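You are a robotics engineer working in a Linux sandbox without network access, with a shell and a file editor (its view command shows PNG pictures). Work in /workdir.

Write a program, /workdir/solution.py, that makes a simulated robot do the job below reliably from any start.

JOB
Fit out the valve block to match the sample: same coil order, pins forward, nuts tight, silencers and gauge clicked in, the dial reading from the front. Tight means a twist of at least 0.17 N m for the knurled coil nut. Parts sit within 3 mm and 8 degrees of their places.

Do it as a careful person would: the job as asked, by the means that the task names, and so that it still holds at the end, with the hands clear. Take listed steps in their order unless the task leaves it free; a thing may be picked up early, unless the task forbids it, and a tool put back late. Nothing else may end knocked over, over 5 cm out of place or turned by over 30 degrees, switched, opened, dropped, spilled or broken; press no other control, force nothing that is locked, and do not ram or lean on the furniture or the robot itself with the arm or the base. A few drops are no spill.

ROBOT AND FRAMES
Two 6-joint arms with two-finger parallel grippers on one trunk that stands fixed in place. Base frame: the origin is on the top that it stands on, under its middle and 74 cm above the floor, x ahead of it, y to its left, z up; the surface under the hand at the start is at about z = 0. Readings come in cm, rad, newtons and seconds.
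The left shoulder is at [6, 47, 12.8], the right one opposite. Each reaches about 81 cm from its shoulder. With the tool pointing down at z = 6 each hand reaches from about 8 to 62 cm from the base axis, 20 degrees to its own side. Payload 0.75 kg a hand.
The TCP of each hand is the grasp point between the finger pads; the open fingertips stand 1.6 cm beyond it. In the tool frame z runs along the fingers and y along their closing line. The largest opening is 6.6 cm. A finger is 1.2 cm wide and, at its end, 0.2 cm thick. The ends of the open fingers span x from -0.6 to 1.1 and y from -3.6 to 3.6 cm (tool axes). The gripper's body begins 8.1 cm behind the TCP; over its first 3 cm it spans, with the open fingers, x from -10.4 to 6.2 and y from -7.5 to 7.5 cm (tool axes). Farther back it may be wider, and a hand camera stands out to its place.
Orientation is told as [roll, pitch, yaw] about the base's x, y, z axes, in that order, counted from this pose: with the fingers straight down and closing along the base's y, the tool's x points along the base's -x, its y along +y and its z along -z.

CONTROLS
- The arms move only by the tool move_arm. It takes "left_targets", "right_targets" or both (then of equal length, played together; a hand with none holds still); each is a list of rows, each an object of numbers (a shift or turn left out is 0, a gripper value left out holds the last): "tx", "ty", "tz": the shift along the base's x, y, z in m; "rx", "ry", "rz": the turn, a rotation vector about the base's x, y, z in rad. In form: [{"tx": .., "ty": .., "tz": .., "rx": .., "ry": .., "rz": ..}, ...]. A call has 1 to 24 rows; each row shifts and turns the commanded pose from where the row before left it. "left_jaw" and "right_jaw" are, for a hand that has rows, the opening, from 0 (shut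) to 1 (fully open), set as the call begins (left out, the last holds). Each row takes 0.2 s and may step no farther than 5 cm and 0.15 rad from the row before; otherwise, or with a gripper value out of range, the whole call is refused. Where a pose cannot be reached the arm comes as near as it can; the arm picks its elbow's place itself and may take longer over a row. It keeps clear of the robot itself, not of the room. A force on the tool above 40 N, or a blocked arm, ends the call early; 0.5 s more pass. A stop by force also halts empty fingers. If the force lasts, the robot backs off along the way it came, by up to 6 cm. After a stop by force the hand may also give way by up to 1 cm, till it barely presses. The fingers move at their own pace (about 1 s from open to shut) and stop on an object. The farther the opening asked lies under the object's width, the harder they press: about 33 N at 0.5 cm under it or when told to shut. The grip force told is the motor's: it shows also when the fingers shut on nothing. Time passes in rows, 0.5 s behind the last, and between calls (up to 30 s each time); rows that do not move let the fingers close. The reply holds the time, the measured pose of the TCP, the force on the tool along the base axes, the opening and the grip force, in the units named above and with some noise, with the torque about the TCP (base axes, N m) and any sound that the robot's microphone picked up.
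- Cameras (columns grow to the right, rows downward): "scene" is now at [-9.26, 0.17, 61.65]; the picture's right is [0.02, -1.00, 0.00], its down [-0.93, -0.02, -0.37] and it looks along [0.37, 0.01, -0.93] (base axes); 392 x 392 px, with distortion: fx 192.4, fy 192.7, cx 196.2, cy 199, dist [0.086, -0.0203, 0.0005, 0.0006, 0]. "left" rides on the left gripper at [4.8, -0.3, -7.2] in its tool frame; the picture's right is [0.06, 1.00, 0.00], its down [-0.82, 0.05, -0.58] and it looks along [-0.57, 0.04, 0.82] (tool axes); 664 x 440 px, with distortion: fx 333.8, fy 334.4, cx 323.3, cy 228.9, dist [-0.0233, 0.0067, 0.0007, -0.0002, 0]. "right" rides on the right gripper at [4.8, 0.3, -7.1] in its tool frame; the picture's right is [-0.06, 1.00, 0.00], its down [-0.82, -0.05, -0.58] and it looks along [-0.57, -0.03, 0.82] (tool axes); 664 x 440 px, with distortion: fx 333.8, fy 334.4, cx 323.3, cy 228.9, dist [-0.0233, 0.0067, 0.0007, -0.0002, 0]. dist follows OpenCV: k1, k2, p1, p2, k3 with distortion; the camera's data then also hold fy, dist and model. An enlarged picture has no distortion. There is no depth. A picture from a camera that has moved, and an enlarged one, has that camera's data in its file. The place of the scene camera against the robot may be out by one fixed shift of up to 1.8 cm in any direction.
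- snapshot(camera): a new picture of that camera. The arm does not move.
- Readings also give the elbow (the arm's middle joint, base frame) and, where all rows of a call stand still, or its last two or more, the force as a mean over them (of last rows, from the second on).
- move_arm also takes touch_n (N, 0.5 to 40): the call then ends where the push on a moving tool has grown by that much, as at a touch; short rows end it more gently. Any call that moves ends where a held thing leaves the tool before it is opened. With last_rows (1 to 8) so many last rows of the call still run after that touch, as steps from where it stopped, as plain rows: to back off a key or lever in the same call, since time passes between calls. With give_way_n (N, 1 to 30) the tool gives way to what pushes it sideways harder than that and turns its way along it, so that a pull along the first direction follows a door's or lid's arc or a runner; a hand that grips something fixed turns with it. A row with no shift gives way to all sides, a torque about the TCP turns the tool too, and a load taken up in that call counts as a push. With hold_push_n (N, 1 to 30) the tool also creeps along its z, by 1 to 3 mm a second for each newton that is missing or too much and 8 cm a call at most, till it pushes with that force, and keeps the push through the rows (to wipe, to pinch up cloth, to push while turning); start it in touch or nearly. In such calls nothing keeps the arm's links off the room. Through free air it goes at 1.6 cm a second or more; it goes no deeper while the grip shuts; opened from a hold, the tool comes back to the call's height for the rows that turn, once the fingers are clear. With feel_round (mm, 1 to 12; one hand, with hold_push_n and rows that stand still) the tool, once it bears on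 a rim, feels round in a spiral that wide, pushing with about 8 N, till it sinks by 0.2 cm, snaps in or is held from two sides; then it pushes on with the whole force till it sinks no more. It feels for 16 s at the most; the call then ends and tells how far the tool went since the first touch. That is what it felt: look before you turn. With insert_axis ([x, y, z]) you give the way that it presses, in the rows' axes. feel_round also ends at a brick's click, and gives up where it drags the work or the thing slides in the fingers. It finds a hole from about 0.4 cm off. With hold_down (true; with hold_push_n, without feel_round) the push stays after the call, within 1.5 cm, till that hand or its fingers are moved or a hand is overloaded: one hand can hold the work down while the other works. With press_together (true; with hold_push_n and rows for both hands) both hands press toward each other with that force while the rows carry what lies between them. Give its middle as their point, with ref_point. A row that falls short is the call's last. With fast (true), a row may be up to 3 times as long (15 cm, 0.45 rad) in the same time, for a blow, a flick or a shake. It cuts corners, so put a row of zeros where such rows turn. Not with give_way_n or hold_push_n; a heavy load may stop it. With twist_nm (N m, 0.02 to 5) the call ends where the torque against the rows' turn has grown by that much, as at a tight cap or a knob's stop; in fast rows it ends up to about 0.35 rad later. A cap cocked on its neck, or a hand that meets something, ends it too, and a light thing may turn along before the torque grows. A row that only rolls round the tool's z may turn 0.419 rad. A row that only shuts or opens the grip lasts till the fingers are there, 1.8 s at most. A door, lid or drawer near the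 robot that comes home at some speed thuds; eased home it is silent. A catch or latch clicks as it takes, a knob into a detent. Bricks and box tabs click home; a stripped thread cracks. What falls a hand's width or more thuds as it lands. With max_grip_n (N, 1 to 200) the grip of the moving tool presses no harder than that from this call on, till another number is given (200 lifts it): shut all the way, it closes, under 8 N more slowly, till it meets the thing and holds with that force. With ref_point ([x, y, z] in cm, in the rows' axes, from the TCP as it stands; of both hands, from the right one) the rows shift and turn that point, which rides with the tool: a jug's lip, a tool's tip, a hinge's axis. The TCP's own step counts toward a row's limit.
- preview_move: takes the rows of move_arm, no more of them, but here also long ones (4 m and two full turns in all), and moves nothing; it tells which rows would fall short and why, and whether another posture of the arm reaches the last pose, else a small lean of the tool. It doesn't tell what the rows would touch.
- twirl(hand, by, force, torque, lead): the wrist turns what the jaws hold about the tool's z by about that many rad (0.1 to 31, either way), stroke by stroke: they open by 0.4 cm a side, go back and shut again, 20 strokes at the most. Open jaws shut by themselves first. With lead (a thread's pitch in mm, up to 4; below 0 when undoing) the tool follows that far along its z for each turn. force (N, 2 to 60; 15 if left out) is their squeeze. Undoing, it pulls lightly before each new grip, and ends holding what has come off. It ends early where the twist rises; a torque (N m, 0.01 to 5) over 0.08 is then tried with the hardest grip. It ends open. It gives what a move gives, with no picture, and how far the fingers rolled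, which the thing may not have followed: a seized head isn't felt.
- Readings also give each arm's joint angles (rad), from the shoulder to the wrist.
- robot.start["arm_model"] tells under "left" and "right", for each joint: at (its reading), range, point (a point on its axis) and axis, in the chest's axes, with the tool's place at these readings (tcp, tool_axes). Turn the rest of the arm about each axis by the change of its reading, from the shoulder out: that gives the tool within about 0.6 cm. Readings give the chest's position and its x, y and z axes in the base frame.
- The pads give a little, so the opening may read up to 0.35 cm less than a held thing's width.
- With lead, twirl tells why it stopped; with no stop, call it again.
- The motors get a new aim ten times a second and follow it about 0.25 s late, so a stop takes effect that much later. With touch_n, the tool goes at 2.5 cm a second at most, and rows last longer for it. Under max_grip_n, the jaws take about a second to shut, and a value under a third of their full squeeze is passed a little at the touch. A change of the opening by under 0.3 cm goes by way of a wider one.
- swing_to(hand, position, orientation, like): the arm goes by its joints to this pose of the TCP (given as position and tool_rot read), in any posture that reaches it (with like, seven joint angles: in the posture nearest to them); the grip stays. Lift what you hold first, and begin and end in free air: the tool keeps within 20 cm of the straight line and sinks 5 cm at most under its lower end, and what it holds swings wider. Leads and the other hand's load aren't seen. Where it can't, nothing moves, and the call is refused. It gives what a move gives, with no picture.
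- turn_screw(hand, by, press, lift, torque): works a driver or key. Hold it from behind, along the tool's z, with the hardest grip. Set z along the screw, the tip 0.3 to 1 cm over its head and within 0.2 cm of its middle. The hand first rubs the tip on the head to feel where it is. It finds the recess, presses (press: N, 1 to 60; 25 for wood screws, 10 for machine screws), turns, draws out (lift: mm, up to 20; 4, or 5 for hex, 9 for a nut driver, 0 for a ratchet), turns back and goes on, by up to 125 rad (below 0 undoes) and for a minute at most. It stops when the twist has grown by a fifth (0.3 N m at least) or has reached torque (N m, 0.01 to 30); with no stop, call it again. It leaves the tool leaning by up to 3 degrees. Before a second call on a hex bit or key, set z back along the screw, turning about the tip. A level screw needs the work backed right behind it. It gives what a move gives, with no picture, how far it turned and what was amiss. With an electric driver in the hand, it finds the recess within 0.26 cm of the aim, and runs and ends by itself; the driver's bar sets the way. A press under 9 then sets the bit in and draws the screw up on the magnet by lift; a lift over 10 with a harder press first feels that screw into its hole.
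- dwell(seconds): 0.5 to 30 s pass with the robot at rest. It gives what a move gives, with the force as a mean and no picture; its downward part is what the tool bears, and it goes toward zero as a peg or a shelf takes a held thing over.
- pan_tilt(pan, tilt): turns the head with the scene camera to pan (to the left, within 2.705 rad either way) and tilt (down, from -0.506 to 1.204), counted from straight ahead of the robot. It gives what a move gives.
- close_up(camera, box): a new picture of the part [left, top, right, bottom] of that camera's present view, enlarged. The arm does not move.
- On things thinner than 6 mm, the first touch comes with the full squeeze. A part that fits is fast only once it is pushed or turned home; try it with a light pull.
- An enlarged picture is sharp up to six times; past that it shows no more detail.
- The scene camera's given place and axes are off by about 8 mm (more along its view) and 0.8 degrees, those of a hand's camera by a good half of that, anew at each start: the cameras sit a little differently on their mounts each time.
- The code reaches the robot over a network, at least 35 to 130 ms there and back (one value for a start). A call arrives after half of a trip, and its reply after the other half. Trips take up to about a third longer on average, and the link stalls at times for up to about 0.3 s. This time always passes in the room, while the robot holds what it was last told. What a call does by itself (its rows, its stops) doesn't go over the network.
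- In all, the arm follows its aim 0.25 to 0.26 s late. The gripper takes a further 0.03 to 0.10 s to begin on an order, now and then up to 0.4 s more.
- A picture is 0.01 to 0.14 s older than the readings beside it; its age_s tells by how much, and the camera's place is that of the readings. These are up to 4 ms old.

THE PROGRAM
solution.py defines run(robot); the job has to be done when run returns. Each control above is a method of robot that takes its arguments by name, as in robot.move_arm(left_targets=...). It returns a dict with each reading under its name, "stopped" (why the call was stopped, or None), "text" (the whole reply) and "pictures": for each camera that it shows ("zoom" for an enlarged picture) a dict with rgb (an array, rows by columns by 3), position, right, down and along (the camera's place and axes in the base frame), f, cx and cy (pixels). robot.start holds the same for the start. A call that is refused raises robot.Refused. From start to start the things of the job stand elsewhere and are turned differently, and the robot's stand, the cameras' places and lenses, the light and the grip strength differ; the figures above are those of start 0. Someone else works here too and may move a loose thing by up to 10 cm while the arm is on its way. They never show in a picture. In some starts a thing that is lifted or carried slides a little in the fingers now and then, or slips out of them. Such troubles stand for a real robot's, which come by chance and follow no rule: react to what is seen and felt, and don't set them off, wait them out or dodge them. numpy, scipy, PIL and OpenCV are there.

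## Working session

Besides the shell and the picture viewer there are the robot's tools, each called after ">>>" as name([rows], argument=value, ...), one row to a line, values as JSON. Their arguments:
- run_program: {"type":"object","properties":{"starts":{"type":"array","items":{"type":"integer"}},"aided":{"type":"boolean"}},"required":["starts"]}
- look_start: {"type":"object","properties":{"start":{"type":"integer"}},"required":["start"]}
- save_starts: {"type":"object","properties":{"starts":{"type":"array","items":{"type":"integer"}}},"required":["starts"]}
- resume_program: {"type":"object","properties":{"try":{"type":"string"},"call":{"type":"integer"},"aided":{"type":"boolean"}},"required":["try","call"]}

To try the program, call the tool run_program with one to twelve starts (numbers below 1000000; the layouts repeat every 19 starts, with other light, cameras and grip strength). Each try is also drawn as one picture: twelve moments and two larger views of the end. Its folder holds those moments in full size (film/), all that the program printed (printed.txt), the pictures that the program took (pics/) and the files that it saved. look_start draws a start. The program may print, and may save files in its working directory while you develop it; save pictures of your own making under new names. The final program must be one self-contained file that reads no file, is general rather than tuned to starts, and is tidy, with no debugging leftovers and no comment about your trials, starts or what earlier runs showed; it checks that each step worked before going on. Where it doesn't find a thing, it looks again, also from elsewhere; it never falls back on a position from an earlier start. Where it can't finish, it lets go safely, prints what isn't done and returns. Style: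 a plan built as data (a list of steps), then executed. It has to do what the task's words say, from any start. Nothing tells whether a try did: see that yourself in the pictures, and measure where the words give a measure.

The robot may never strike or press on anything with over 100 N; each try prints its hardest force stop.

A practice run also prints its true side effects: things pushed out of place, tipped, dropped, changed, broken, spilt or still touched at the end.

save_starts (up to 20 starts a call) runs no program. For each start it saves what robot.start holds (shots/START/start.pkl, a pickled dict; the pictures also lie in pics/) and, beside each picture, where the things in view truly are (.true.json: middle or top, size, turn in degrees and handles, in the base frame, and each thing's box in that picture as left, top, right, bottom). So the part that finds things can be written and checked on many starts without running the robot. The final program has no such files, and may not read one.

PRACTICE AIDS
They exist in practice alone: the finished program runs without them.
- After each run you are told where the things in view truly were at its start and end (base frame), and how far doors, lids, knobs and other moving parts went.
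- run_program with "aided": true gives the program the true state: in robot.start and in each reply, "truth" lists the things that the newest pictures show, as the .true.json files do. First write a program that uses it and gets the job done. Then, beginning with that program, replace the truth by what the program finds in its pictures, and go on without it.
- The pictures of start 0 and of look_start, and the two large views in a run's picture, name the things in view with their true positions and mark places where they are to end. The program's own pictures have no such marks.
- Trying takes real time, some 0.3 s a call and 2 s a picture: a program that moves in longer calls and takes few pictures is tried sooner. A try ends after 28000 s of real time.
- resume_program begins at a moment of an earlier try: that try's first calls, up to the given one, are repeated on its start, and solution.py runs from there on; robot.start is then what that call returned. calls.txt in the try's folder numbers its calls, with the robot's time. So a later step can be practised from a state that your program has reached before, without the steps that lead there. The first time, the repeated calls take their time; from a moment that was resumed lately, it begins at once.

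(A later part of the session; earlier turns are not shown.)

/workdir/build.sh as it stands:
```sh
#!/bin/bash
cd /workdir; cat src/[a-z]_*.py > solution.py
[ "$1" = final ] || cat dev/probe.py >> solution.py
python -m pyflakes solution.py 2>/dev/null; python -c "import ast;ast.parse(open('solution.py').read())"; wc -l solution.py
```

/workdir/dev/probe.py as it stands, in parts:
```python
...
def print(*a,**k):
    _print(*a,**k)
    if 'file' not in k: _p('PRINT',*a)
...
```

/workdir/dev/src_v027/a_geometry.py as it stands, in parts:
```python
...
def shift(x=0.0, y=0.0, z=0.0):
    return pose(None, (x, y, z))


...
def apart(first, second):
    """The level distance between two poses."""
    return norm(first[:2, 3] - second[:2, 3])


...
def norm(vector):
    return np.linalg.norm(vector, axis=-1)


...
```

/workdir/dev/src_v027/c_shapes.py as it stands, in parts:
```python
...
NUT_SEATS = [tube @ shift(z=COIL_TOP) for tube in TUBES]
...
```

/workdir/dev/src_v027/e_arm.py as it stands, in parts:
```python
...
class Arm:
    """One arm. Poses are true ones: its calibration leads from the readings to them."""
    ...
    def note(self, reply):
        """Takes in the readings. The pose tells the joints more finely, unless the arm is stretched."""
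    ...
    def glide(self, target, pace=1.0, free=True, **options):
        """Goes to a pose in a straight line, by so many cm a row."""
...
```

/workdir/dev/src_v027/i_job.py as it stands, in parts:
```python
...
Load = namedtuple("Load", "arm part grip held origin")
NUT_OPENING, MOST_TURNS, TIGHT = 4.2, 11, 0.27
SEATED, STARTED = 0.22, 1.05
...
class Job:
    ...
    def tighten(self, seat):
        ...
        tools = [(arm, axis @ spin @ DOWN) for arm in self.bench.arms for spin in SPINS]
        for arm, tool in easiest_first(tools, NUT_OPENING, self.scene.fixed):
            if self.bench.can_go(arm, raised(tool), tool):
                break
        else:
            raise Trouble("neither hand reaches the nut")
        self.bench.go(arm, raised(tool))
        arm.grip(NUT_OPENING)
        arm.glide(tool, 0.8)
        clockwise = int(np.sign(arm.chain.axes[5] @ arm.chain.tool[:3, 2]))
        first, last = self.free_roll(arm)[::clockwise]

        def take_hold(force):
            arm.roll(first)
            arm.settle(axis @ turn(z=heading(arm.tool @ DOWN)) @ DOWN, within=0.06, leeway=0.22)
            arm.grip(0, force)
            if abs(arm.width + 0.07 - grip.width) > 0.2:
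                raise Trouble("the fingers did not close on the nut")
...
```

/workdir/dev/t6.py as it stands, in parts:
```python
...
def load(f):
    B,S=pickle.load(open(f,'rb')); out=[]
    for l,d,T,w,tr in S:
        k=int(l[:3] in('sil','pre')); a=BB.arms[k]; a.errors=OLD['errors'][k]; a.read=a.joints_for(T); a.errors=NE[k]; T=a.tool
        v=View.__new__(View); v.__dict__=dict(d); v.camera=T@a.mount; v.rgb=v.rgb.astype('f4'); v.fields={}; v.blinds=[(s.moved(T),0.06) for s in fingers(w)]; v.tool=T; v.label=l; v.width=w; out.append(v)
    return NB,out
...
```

View /workdir/runs/028_start610/film.png

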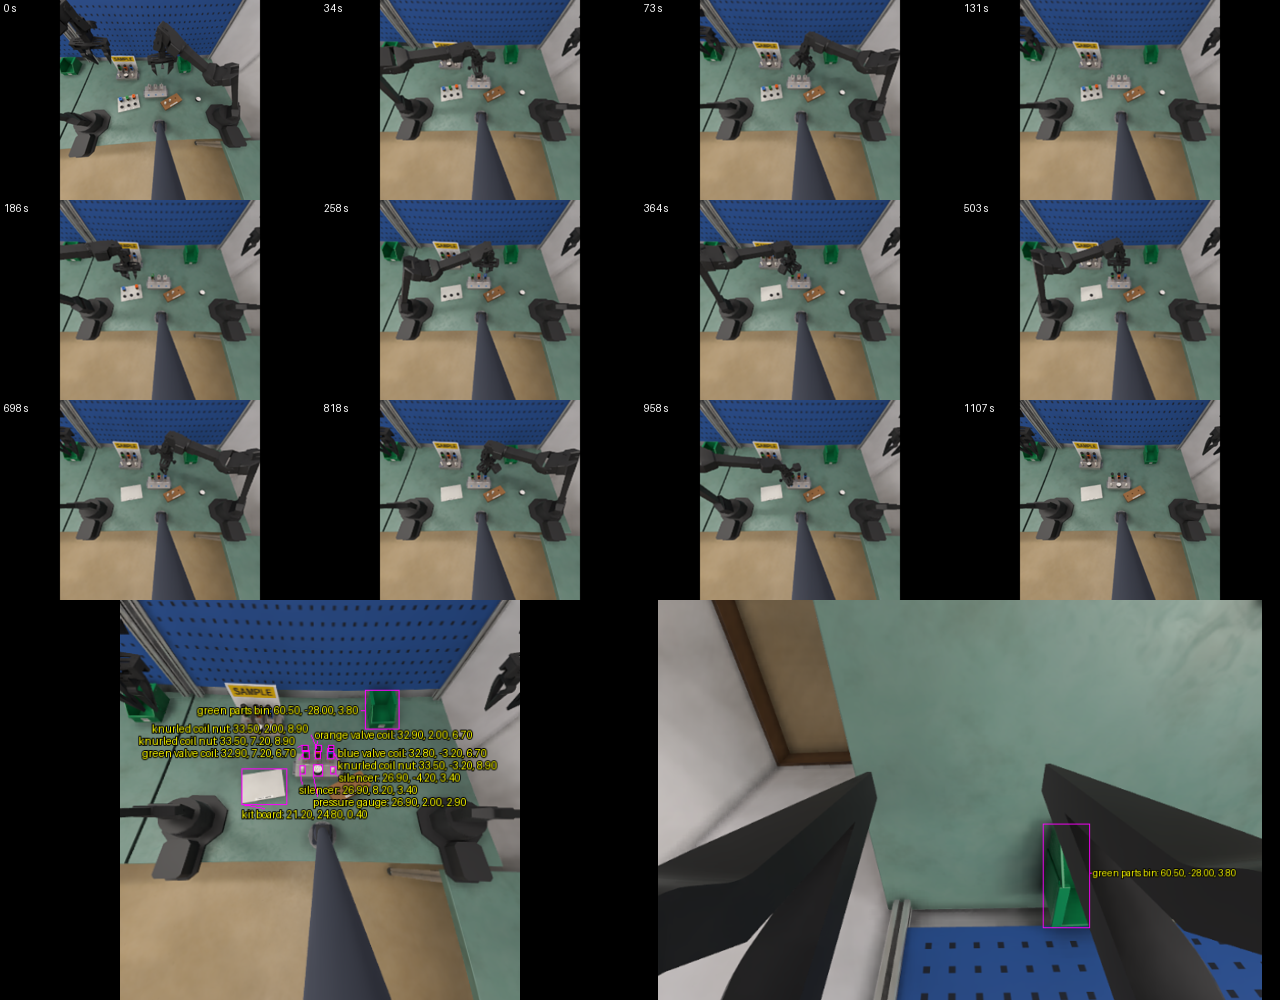

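```bash
cd /workdir; awk '$2>600 && $2<830 {printf "%s:%s:%s ", $1,$2,substr($4,1,4)}' runs/028_start610/calls.txt; echo; ls runs/028_start610/pics | grep png | tr '\n' ' '; cat dev/shots.py
```

```text
346:600.9:move 347:603.6:move 348:608.2:move 349:610.0:move 350:613.6:move 351:614.8:move 352:616.0:move 353:617.2:move 354:619.6:move 355:625.5:move 356:627.5:move 357:628.3:swin 358:631.9:move 359:633.1:move 360:634.3:move 361:635.5:move 362:636.7:move 363:637.8:move 364:639.0:move 365:640.2:move 366:642.2:move 367:643.2:move 368:644.1:move 369:645.1:move 370:646.9:move 371:648.7:move 372:648.8:clos 373:649.3:prev 374:654.7:move 375:654.8:clos 376:659.3:prev 377:661.1:move 378:662.7:move 379:665.5:move 380:665.5:clos 381:667.3:move 382:667.4:clos 383:668.6:move 384:668.7:clos 385:670.8:move 386:672.7:move 387:674.7:move 388:678.7:move 389:679.9:move 390:680.0:clos 391:682.0:move 392:683.1:move 393:684.9:move 394:686.7:move 395:688.5:move 396:688.6:clos 397:693.7:move 398:693.8:prev 399:698.1:move 400:700.1:move 401:702.3:move 402:702.4:prev 403:702.4:prev 404:704.6:move 405:706.0:move 406:707.4:move 407:708.9:move 408:710.5:move 409:711.4:swin 410:713.1:move 411:714.3:move 412:714.8:prev 413:720.2:move 414:721.6:move 415:721.7:clos 416:723.5:prev 417:725.3:move 418:726.9:move 419:729.1:move 420:729.2:prev 421:729.2:prev 422:731.4:move 423:732.6:move 424:733.8:move 425:736.4:move 426:742.6:move 427:744.5:move 428:748.1:move 429:749.3:move 430:750.5:move 431:753.1:move 432:758.1:move 433:760.0:move 434:763.6:move 435:764.8:move 436:767.4:move 437:773.2:move 438:775.1:move 439:778.7:move 440:779.9:move 441:781.1:move 442:782.3:move 443:783.5:move 444:785.9:move 445:792.0:move 446:793.8:move 447:797.4:move 448:798.6:move 449:799.8:move 450:801.0:move 451:802.1:move 452:804.7:move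 453:809.3:move 454:811.1:move 455:814.7:move 456:815.8:move 457:818.4:move 458:823.0:move 459:824.8:move 460:828.4:move 461:829.6:move 
000_left.png 000_right.png 000_scene.png 004_scene.png 005_zoom.png 008_zoom.png 012_zoom.png 015_zoom.png 019_zoom.png 023_zoom.png 026_zoom.png 030_zoom.png 037_zoom.png 040_zoom.png 044_zoom.png 049_zoom.png 053_zoom.png 057_zoom.png 060_zoom.png 064_zoom.png 067_zoom.png 071_zoom.png 078_zoom.png 082_zoom.png 085_zoom.png 088_zoom.png 089_zoom.png 090_zoom.png 091_zoom.png 092_zoom.png 093_zoom.png 094_zoom.png 095_zoom.png 096_zoom.png 097_zoom.png 098_zoom.png 099_zoom.png 103_zoom.png 109_zoom.png 111_zoom.png 114_zoom.png 121_zoom.png 137_zoom.png 140_zoom.png 146_zoom.png 148_zoom.png 150_zoom.png 157_zoom.png 165_zoom.png 169_zoom.png 174_zoom.png 177_zoom.png 179_zoom.png 186_zoom.png 195_zoom.png 198_zoom.png 203_zoom.png 206_zoom.png 208_zoom.png 214_zoom.png 228_zoom.png 321_zoom.png 325_zoom.png 330_zoom.png 332_zoom.png 334_zoom.png 341_zoom.png 349_zoom.png 417_zoom.png 420_zoom.png 426_zoom.png 428_zoom.png 430_zoom.png 436_zoom.png 442_zoom.png 462_zoom.png 549_zoom.png 553_zoom.png 554_zoom.png 555_zoom.png 556_zoom.png 557_zoom.png 558_zoom.png 559_zoom.png 560_zoom.png 561_zoom.png 565_zoom.png 568_zoom.png 574_zoom.png 576_zoom.png 578_zoom.png 585_zoom.png 599_zoom.png 608_zoom.png 612_zoom.png 615_zoom.png 621_zoom.png 623_zoom.png 625_zoom.png 631_zoom.png 640_zoom.png 643_zoom.png 648_zoom.png 650_zoom.png 653_zoom.png 660_zoom.png 673_zoom.png import sys; sys.path.insert(0,'dev')
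from lib import *; from replay import Replay; from mont import mont
R=Replay('runs/'+sys.argv[1]); out=sys.argv[2]; cols=int(sys.argv[3]); sc=float(sys.argv[4]); ims=[];lab=[]
for a in sys.argv[5:]:
    n=int(a)
    while n not in R.files: n-=1
    ims.append(cv2.imread(R.files[n])); lab.append(n)
mont(ims,cols,out,sc,lab)
```

```bash
cd /workdir; cat > solution.py <<'E'
def run(robot):
    s = robot.start
    print(s.get("text"))
    r = robot.snapshot(camera="right")
E
```

```text
(no output)
```

>>> resume_program(try="028_start610", call=405)

```text
start 610: the program ran to its end; ended at 706 s after 1 calls; force stops 0; side effects: vb nut1 is still touched; picture: runs/029_start610/film.png
truly, at the start (base frame, cm): green valve coil middle [24.2, 25.3, 2.3], turned -70.0 degrees; orange valve coil middle [25.2, 20.4, 2.3], turned -84.0 degrees; blue valve coil middle [23.1, 30.5, 2.3], turned -74.0 degrees; knurled coil nut middle [17.2, 29.3, 1.5], turned -78.0 degrees; knurled coil nut middle [18.3, 24.2, 1.5], turned -78.0 degrees; knurled coil nut middle [19.4, 19.1, 1.5], turned -78.0 degrees; silencer middle [17.8, -5.3, 3.2], turned -61.0 degrees; silencer middle [20.0, -9.3, 3.2], turned -61.0 degrees; pressure gauge middle [20.4, -32.5, 2.0], turned -180.0 degrees; kit board middle [20.3, -10.8, 1.1], turned -61.0 degrees; kit board middle [21.2, 24.8, 0.4], turned -78.0 degrees
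truly, at the end (base frame, cm): green valve coil middle [32.9, 7.2, 6.7], turned -90.0 degrees; orange valve coil middle [32.9, 2.0, 6.7], turned -90.0 degrees; blue valve coil middle [32.8, -3.2, 6.7], turned -86.0 degrees; knurled coil nut middle [33.5, 7.2, 8.9], turned -4.0 degrees; knurled coil nut middle [33.5, -3.2, 9.6], turned -15.0 degrees; knurled coil nut middle [33.5, 2.0, 8.9], turned -86.0 degrees; silencer middle [17.8, -5.3, 3.2], turned -61.0 degrees; silencer middle [20.0, -9.3, 3.2], turned -61.0 degrees; pressure gauge middle [20.4, -32.5, 2.0], turned -180.0 degrees; kit board middle [20.3, -10.8, 1.1], turned -61.0 degrees; kit board middle [21.2, 24.8, 0.4], turned -78.0 degrees; green parts bin middle [60.5, -28.0, 3.8], turned -88.0 degrees
clock: 706.0
left_position: [30.12, 47.22, 27.87]
left_tool_rot: [-0.025, 0.042, -0.054]
left_wrist_force: [3.8, -0.9, 0.9]
left_wrist_torque: [0.03, -0.09, 0.02]
left_gripper_width: 3.85
left_grasp_force: 0.0
left_joint angles: [-0.028, -0.349, 0.0, 1.759, 0.023, 1.775, -0.077]
left_elbow: [1.4, 46.89, 43.0]
right_position: [35.82, -3.63, 10.02]
right_tool_rot: [-0.028, 0.044, -2.726]
right_wrist_force: [22.6, 27.4, -5.2]
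right_wrist_torque: [-0.29, 0.1, -0.59]
right_gripper_width: 4.32
right_grasp_force: 3.6
right_joint angles: [0.969, 0.6, 0.0, 1.112, 0.002, 1.377, -2.592]
right_elbow: [18.4, -29.0, 34.21]
right joints allow a turn about the tool's z of: [5.585, -0.349]
chest position: [-0.01, 0.0, 12.8]
chest axes: [[1.0, 0.0, -0.0001], [0.0, 1.0, 0.0], [0.0001, 0.0, 1.0]]
head pan, tilt: [-0.002, 1.197]
```

>>> resume_program(try="028_start610", call=406)

```text
start 610: the program ran to its end; ended at 707 s after 1 calls; force stops 1, the hardest at 40 N; side effects: none; picture: runs/030_start610/film.png
truly, at the start (base frame, cm): green valve coil middle [24.2, 25.3, 2.3], turned -70.0 degrees; orange valve coil middle [25.2, 20.4, 2.3], turned -84.0 degrees; blue valve coil middle [23.1, 30.5, 2.3], turned -74.0 degrees; knurled coil nut middle [17.2, 29.3, 1.5], turned -78.0 degrees; knurled coil nut middle [18.3, 24.2, 1.5], turned -78.0 degrees; knurled coil nut middle [19.4, 19.1, 1.5], turned -78.0 degrees; silencer middle [17.8, -5.3, 3.2], turned -61.0 degrees; silencer middle [20.0, -9.3, 3.2], turned -61.0 degrees; pressure gauge middle [20.4, -32.5, 2.0], turned -180.0 degrees; kit board middle [20.3, -10.8, 1.1], turned -61.0 degrees; kit board middle [21.2, 24.8, 0.4], turned -78.0 degrees
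truly, at the end (base frame, cm): green valve coil middle [32.9, 7.2, 6.7], turned -90.0 degrees; orange valve coil middle [32.9, 2.0, 6.7], turned -90.0 degrees; blue valve coil middle [32.8, -3.2, 6.7], turned -86.0 degrees; knurled coil nut middle [33.5, 7.2, 8.9], turned -4.0 degrees; knurled coil nut middle [33.5, -3.2, 9.6], turned 30.0 degrees; knurled coil nut middle [33.5, 2.0, 8.9], turned -86.0 degrees; silencer middle [17.8, -5.3, 3.2], turned -61.0 degrees; silencer middle [20.0, -9.3, 3.2], turned -61.0 degrees; pressure gauge middle [20.4, -32.5, 2.0], turned -180.0 degrees; kit board middle [20.3, -10.8, 1.1], turned -61.0 degrees; kit board middle [21.2, 24.8, 0.4], turned -78.0 degrees; green parts bin middle [60.5, -28.0, 3.8], turned -88.0 degrees
clock: 707.4
left_position: [30.11, 47.21, 27.87]
left_tool_rot: [-0.025, 0.042, -0.054]
left_wrist_force: [3.7, -0.8, 2.9]
left_wrist_torque: [0.02, 0.19, 0.01]
left_gripper_width: 3.85
left_grasp_force: 0.0
left_joint angles: [-0.028, -0.349, 0.0, 1.759, 0.023, 1.775, -0.077]
left_elbow: [1.3, 46.89, 43.0]
right_position: [35.33, -3.59, 10.28]
right_tool_rot: [-0.031, 0.035, -2.731]
right_wrist_force: [-6.5, -7.2, 0.7]
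right_wrist_torque: [-0.03, 0.08, -0.03]
right_gripper_width: 4.65
right_grasp_force: 0.0
right_joint angles: [0.974, 0.593, 0.0, 1.115, 0.007, 1.386, -2.581]
right_elbow: [18.2, -29.0, 34.31]
right joints allow a turn about the tool's z of: [5.585, -0.349]
chest position: [-0.01, 0.0, 12.8]
chest axes: [[1.0, 0.0, 0.0], [0.0, 1.0, 0.0], [0.0, 0.0, 1.0]]
head pan, tilt: [-0.002, 1.197]
stops so far: 1, the hardest at 40 N
stopped in row 3 (right hand): the force on the tool passed its limit at 40 N (the readings are from after the stop); the commanded pose is now the measured one
```

```bash
cd /workdir; cp dev/final_v028.py solution.py; md5sum solution.py; ls runs | tail -4
```

```text
241c4e12b9900d649048eb1feb3768bc  solution.py
028_start618
028_start619
029_start610
030_start610
```

```bash
cd /workdir; ls runs/029_start610/pics runs/030_start610/pics; python - <<'E'
import cv2,glob,numpy as np
ims=[cv2.imread(sorted(glob.glob(f'runs/{r}_start610/pics/*right.png'))[-1]) for r in ('029','030')]
ims+= [cv2.resize(cv2.imread(f'runs/028_start610/pics/{n}_zoom.png'),(664,440)) for n in ('442','462')]
cv2.imwrite('/tmp/v.png',np.vstack([np.hstack(ims[:2]),np.hstack(ims[2:])]))
E
```

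```text
runs/029_start610/pics:
454_right.json
454_right.png

runs/030_start610/pics:
456_right.json
456_right.png
```

View /tmp/v.png

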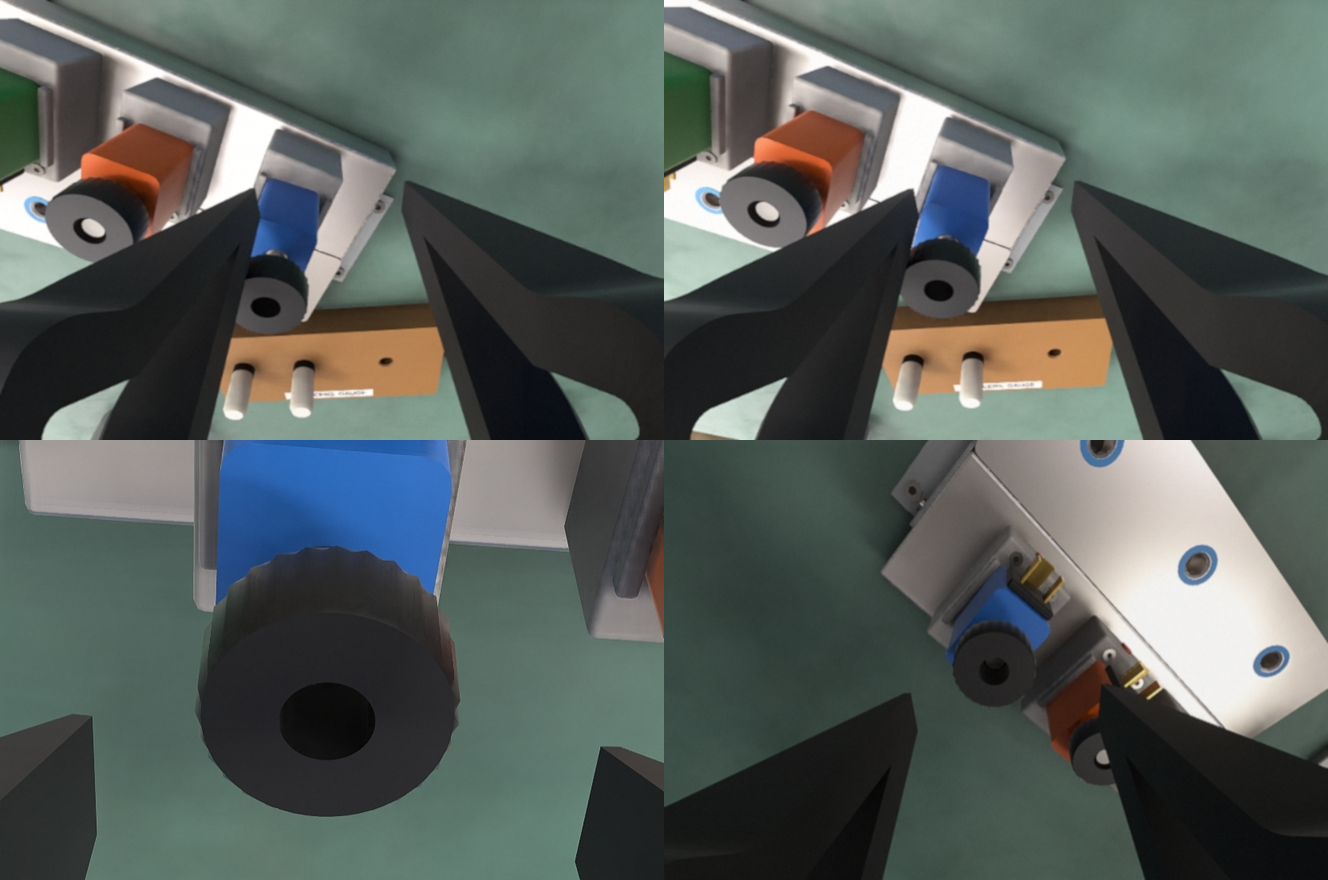

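```bash
cd /workdir; cat > solution.py <<'E'
def run(robot):
    s = robot.start
    print("\n".join(l for l in s.get("text").splitlines() if not l.startswith(("left", "chest", "head"))))
    r = robot.snapshot(camera="right")
E
```

```text
(no output)
```

>>> resume_program(try="028_start610", call=401)

```text
start 610: the program ran to its end; ended at 702 s after 1 calls; force stops 0; side effects: none; picture: runs/031_start610/film.png
truly, at the start (base frame, cm): green valve coil middle [24.2, 25.3, 2.3], turned -70.0 degrees; orange valve coil middle [25.2, 20.4, 2.3], turned -84.0 degrees; blue valve coil middle [23.1, 30.5, 2.3], turned -74.0 degrees; knurled coil nut middle [17.2, 29.3, 1.5], turned -78.0 degrees; knurled coil nut middle [18.3, 24.2, 1.5], turned -78.0 degrees; knurled coil nut middle [19.4, 19.1, 1.5], turned -78.0 degrees; silencer middle [17.8, -5.3, 3.2], turned -61.0 degrees; silencer middle [20.0, -9.3, 3.2], turned -61.0 degrees; pressure gauge middle [20.4, -32.5, 2.0], turned -180.0 degrees; kit board middle [20.3, -10.8, 1.1], turned -61.0 degrees; kit board middle [21.2, 24.8, 0.4], turned -78.0 degrees
truly, at the end (base frame, cm): green valve coil middle [32.9, 7.2, 6.7], turned -90.0 degrees; orange valve coil middle [32.9, 2.0, 6.7], turned -90.0 degrees; blue valve coil middle [32.9, -3.2, 6.7], turned -91.0 degrees; knurled coil nut middle [33.5, 7.2, 8.9], turned -4.0 degrees; knurled coil nut middle [33.5, -3.2, 9.6], turned -12.0 degrees; knurled coil nut middle [33.5, 2.0, 8.9], turned -86.0 degrees; silencer middle [17.8, -5.3, 3.2], turned -61.0 degrees; silencer middle [20.0, -9.3, 3.2], turned -61.0 degrees; pressure gauge middle [20.4, -32.5, 2.0], turned -180.0 degrees; kit board middle [20.3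, -10.8, 1.1], turned -61.0 degrees; kit board middle [21.2, 24.8, 0.4], turned -78.0 degrees; green parts bin middle [60.5, -28.0, 3.8], turned -88.0 degrees
clock: 702.3
right_position: [32.94, -3.09, 10.01]
right_tool_rot: [0.013, -0.019, 1.14]
right_wrist_force: [-0.9, 1.6, 4.5]
right_wrist_torque: [-0.2, 0.05, -0.03]
right_gripper_width: 4.21
right_grasp_force: 0.0
right_joint angles: [1.016, 0.585, 0.0, 1.14, 0.014, 1.401, -0.127]
right_elbow: [17.4, -28.7, 34.51]
right joints allow a turn about the tool's z of: [3.142, -2.793]
```

>>> resume_program(try="028_start610", call=404)

```text
start 610: the program ran to its end; ended at 705 s after 1 calls; force stops 0; side effects: vb nut1 is still touched; picture: runs/032_start610/film.png
truly, at the start (base frame, cm): green valve coil middle [24.2, 25.3, 2.3], turned -70.0 degrees; orange valve coil middle [25.2, 20.4, 2.3], turned -84.0 degrees; blue valve coil middle [23.1, 30.5, 2.3], turned -74.0 degrees; knurled coil nut middle [17.2, 29.3, 1.5], turned -78.0 degrees; knurled coil nut middle [18.3, 24.2, 1.5], turned -78.0 degrees; knurled coil nut middle [19.4, 19.1, 1.5], turned -78.0 degrees; silencer middle [17.8, -5.3, 3.2], turned -61.0 degrees; silencer middle [20.0, -9.3, 3.2], turned -61.0 degrees; pressure gauge middle [20.4, -32.5, 2.0], turned -180.0 degrees; kit board middle [20.3, -10.8, 1.1], turned -61.0 degrees; kit board middle [21.2, 24.8, 0.4], turned -78.0 degrees
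truly, at the end (base frame, cm): green valve coil middle [32.9, 7.2, 6.7], turned -90.0 degrees; orange valve coil middle [32.9, 2.0, 6.7], turned -90.0 degrees; blue valve coil middle [32.8, -3.2, 6.7], turned -86.0 degrees; knurled coil nut middle [33.5, 7.2, 8.9], turned -4.0 degrees; knurled coil nut middle [33.5, -3.2, 9.6], turned -15.0 degrees; knurled coil nut middle [33.5, 2.0, 8.9], turned -86.0 degrees; silencer middle [17.8, -5.3, 3.2], turned -61.0 degrees; silencer middle [20.0, -9.3, 3.2], turned -61.0 degrees; pressure gauge middle [20.4, -32.5, 2.0], turned -180.0 degrees; kit board middle [20.3, -10.8, 1.1], turned -61.0 degrees; kit board middle [21.2, 24.8, 0.4], turned -78.0 degrees; green parts bin middle [60.5, -28.0, 3.8], turned -88.0 degrees
clock: 704.6
right_position: [36.04, -3.46, 9.89]
right_tool_rot: [-0.026, 0.054, -2.637]
right_wrist_force: [17.9, 20.1, -7.4]
right_wrist_torque: [-0.42, -0.11, -1.13]
right_gripper_width: 4.37
right_grasp_force: 5.2
right_joint angles: [0.967, 0.606, 0.0, 1.108, -0.002, 1.368, -2.681]
right_elbow: [18.5, -28.9, 34.11]
right joints allow a turn about the tool's z of: [5.76, -0.175]
```

```bash
cd /workdir; cp dev/final_v028.py solution.py; md5sum solution.py; ls runs | tail -4; ls runs/031_start610
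```

```text
241c4e12b9900d649048eb1feb3768bc  solution.py
029_start610
030_start610
031_start610
032_start610
calls.txt
film
film.png
pics
printed.txt
solution.py
```

```bash
cd /workdir; ls runs/031_start610/pics runs/032_start610/pics; python - <<'E'
import cv2,glob,numpy as np
ims=[cv2.imread(sorted(glob.glob(f'runs/{r}_start610/pics/*right.png'))[-1]) for r in ('031','032')]
cv2.imwrite('/tmp/v.png',np.hstack(ims))
E
cat dev/replay.py | head -40
```

```text
runs/031_start610/pics:
450_right.json
450_right.png

runs/032_start610/pics:
454_right.json
454_right.png
import pickle,glob,cv2,os
class Diverged(BaseException): pass
class Replay:
    class Refused(Exception): pass
    def __init__(s,folder):
        d=pickle.load(open(folder+'/log.pkl','rb')); s.folder=folder; s.start=d['start']; s.log=d['log']; s.k=0; s.truth=s.start.get('truth')
        for c,p in s.start['pictures'].items(): p['rgb']=cv2.imread(f'{folder}/pics/000_{c}.png')[...,::-1].copy()
        files=sorted((f for f in glob.glob(folder+'/pics/*.png') if '/000_' not in f),key=lambda f:int(os.path.basename(f).split('_')[0]))
        s.files=dict(zip([i+1 for i,l in enumerate(s.log) if l[2].get('pictures')],files))
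    def at(s,n):
        r=dict(s.log[n-1][2])
        if r.get('pictures'): r['pictures']={c:dict(p,rgb=cv2.imread(s.files[n])[...,::-1].copy()) for c,p in r['pictures'].items()}
        return r
    def __getattr__(s,name):
        def call(**k):
            if s.k>=len(s.log) or s.log[s.k][0]!=name: raise Diverged(s.k,name)
            s.k+=1; r=s.at(s.k); s.truth=r.get('truth') or s.truth
            return r
        return call
```

View /tmp/v.png

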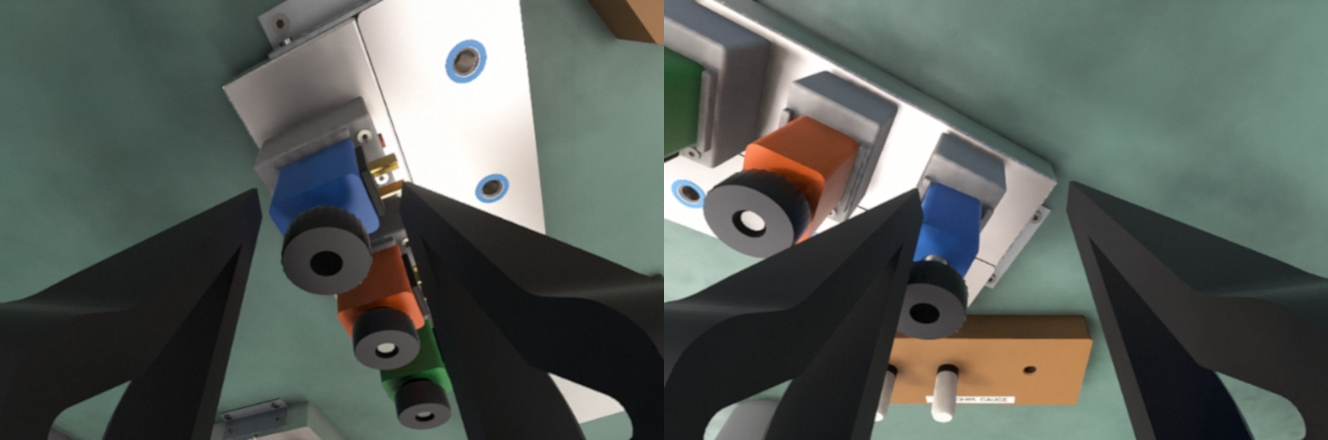

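```bash
cd /workdir; cat > dev/rollstat.py <<'E'
import sys; sys.path.insert(0,'dev')
from lib import *
import pickle
class R: pass
rows=[]
for f in sorted(sum((glob.glob(f'runs/{r}_start*/log.pkl') for r in sys.argv[1:]),[])):
    d=pickle.load(open(f,'rb'))
    if not d['state']: continue
    r=R(); r.start=d['start']
    arms={s:Arm(r,s,[]) for s in('left','right')}
    for a,e in zip(arms.values(),d['state']['errors']): a.errors=e
    blk=d['state']['block']; seats=[blk@s for s in NUT_SEATS]
    prev=None; lastname=None
    for i,(name,k,rep) in enumerate(d['log']):
        if name=='move_arm':
            side='left' if 'left_targets' in k else 'right'; a=arms[side]
            T=np.array([[x[q] for q in('tx','ty','tz','rx','ry','rz')] for x in k[side+'_targets']])
            if prev and not T[:,:3].any() and T[:,3:].any() and rep[side+'_gripper_width']>3.9:
                a.note(prev); t0=a.tool; a.note(rep); t1=a.tool
                s=min(seats,key=lambda s:apart(s,t0))
                if apart(s,t0)<1.5:
                    rows.append((f.split('/')[1],i+1,lastname=='preview_move',apart(s,t0),t0[2,3]-s[2,3]-1.6,apart(s,t1),t1[2,3]-s[2,3]-1.6,norm(a.force)))
        if name in('move_arm','swing_to'): prev=rep
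        lastname=name
for first in(True,False):
    A=np.array([r[3:] for r in rows if r[2]==first]); print('first' if first else 'later',len(A))
    for q in(0,1,10,50,90,99,100): print(q,np.percentile(A,q,axis=0))
for r in sorted(rows,key=lambda r:r[4])[:8]: print(r[:3],np.array(r[3:]))
for r in sorted(rows,key=lambda r:-r[5])[:8]: print(r[:3],np.array(r[3:]))
E
python dev/rollstat.py 023 024 025 027
```

```text
first 123
0 [ 0.007  0.062  0.005 -0.285  0.361]
1 [ 0.008  0.104  0.01  -0.28   0.6  ]
10 [ 0.042  0.288  0.057 -0.002  1.311]
50 [0.132 0.487 0.163 0.189 3.053]
90 [0.263 0.675 0.289 0.367 6.081]
99 [0.431 0.797 0.428 0.561 8.741]
100 [ 0.444  0.856  0.497  0.59  10.951]
later 931
0 [ 0.001 -0.11   0.01  -0.168  0.1  ]
1 [ 0.005  0.076  0.034 -0.019  0.643]
10 [0.029 0.223 0.075 0.202 1.418]
50 [0.099 0.423 0.173 0.473 3.614]
90 [0.231 0.664 0.322 0.832 7.174]
99 [ 0.446  0.919  0.599  1.159 10.151]
100 [ 0.971  1.186  0.86   1.385 12.716]
('023_start101', 415, False) [ 0.081 -0.11   0.149 -0.096  2.142]
('024_start118', 598, False) [ 0.07  -0.047  0.188 -0.016  2.75 ]
('024_start116', 321, False) [ 0.035 -0.022  0.103  0.075  4.357]
('023_start100', 203, False) [ 0.004 -0.016  0.128 -0.003  1.338]
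('023_start130', 434, False) [ 0.151 -0.015  0.225  0.319  2.922]
('027_start195', 348, False) [ 0.11   0.028  0.187 -0.164  9.855]
('025_start203', 242, False) [0.079 0.045 0.121 0.046 4.722]
('024_start120', 414, False) [ 0.082  0.05   0.2   -0.07   4.224]
('024_start122', 275, False) [0.971 0.8   0.86  1.1   6.588]
('024_start122', 363, False) [0.592 0.393 0.737 0.619 9.898]
('025_start190', 247, False) [0.415 0.93  0.703 1.385 8.645]
('023_start111', 397, False) [0.471 0.824 0.697 1.13  0.995]
('023_start111', 488, False) [0.463 0.733 0.696 0.837 3.106]
('023_start130', 265, False) [0.605 0.749 0.687 1.035 7.24 ]
('024_start118', 618, False) [0.37  0.611 0.64  1.188 3.14 ]
('025_start204', 376, False) [0.421 0.382 0.624 0.585 3.437]
```

```bash
cd /workdir; python - <<'E'
from dev.sub import *
sub(J,'NUT_OPENING, MOST_TURNS, TIGHT = 4.2, 11, 0.27','NUT_OPENING, MOST_TURNS, TIGHT, SAG = 4.7, 11, 0.27, 0.3')
sub(J,'        arm.glide(tool, 0.8)\n','        arm.glide(shift(z=SAG) @ tool, 0.8)\n')
E
./build.sh
cat > dev/forcestat.py <<'E'
import sys,glob,pickle,numpy as np
np.set_printoptions(precision=1,suppress=True)
n=0
for f in sorted(sum((glob.glob(f'runs/{r}_start*/log.pkl') for r in sys.argv[2:]),[])):
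    d=pickle.load(open(f,'rb'))
    for i,(name,k,rep) in enumerate(d['log']):
        if name!='move_arm': continue
        side='left' if 'left_targets' in k else 'right'
        F=np.array(rep[side+'_wrist_force']); n+=1
        if np.hypot(*F[:2])>float(sys.argv[1]) or abs(F[2])>float(sys.argv[1])+8:
            T=np.array([[x[q] for q in('tx','ty','tz','rx','ry','rz')] for x in k[side+'_targets']]).sum(0)
            print(f.split('/')[1],i+1,side,'F',F,'w',rep[side+'_gripper_width'],'z',rep[side+'_position'][2],'move',T[:3]*100,T[3:],'elb',rep[side+'_joint angles'][3])
print(n)
E
python dev/forcestat.py 19 024 025 027 | cut -c1-170 | head -90
```

```text
1842 solution.py
024_start145 649 right F [-5.6 -2.1 27.4] w 1.44 z 7.27 move [ 0.1 -0.1 -0.7] [ 0. -0. -0.] elb 1.264
025_start206 187 right F [ 2.2 19.2  1.5] w 2.11 z 11.01 move [-0.2 -0.1  0.3] [ 0. -0. -0.] elb 0.749
027_start505 260 left F [  5.  -19.    1.3] w 2.09 z 12.87 move [-0.1 -0.1  0. ] [-0. -0. -0.] elb 0.559
027_start510 168 right F [ 1.3 19.7  2.9] w 2.1 z 13.66 move [ 0.2 -0.2  0.8] [ 0. -0. -0.] elb 0.613
027_start510 170 right F [ 2.4 19.2  2. ] w 2.1 z 12.11 move [-0.   0.1 -1.7] [-0.  0. -0.] elb 0.681
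027_start510 171 right F [ 0.9 19.   3.1] w 2.1 z 12.14 move [ 0.  -0.1  0.1] [ 0. -0. -0.] elb 0.693
027_start510 432 right F [ 2.2 19.5  2.5] w 2.27 z 13.86 move [-0.1 -0.1  1. ] [ 0. -0. -0.] elb 0.59
13525
```

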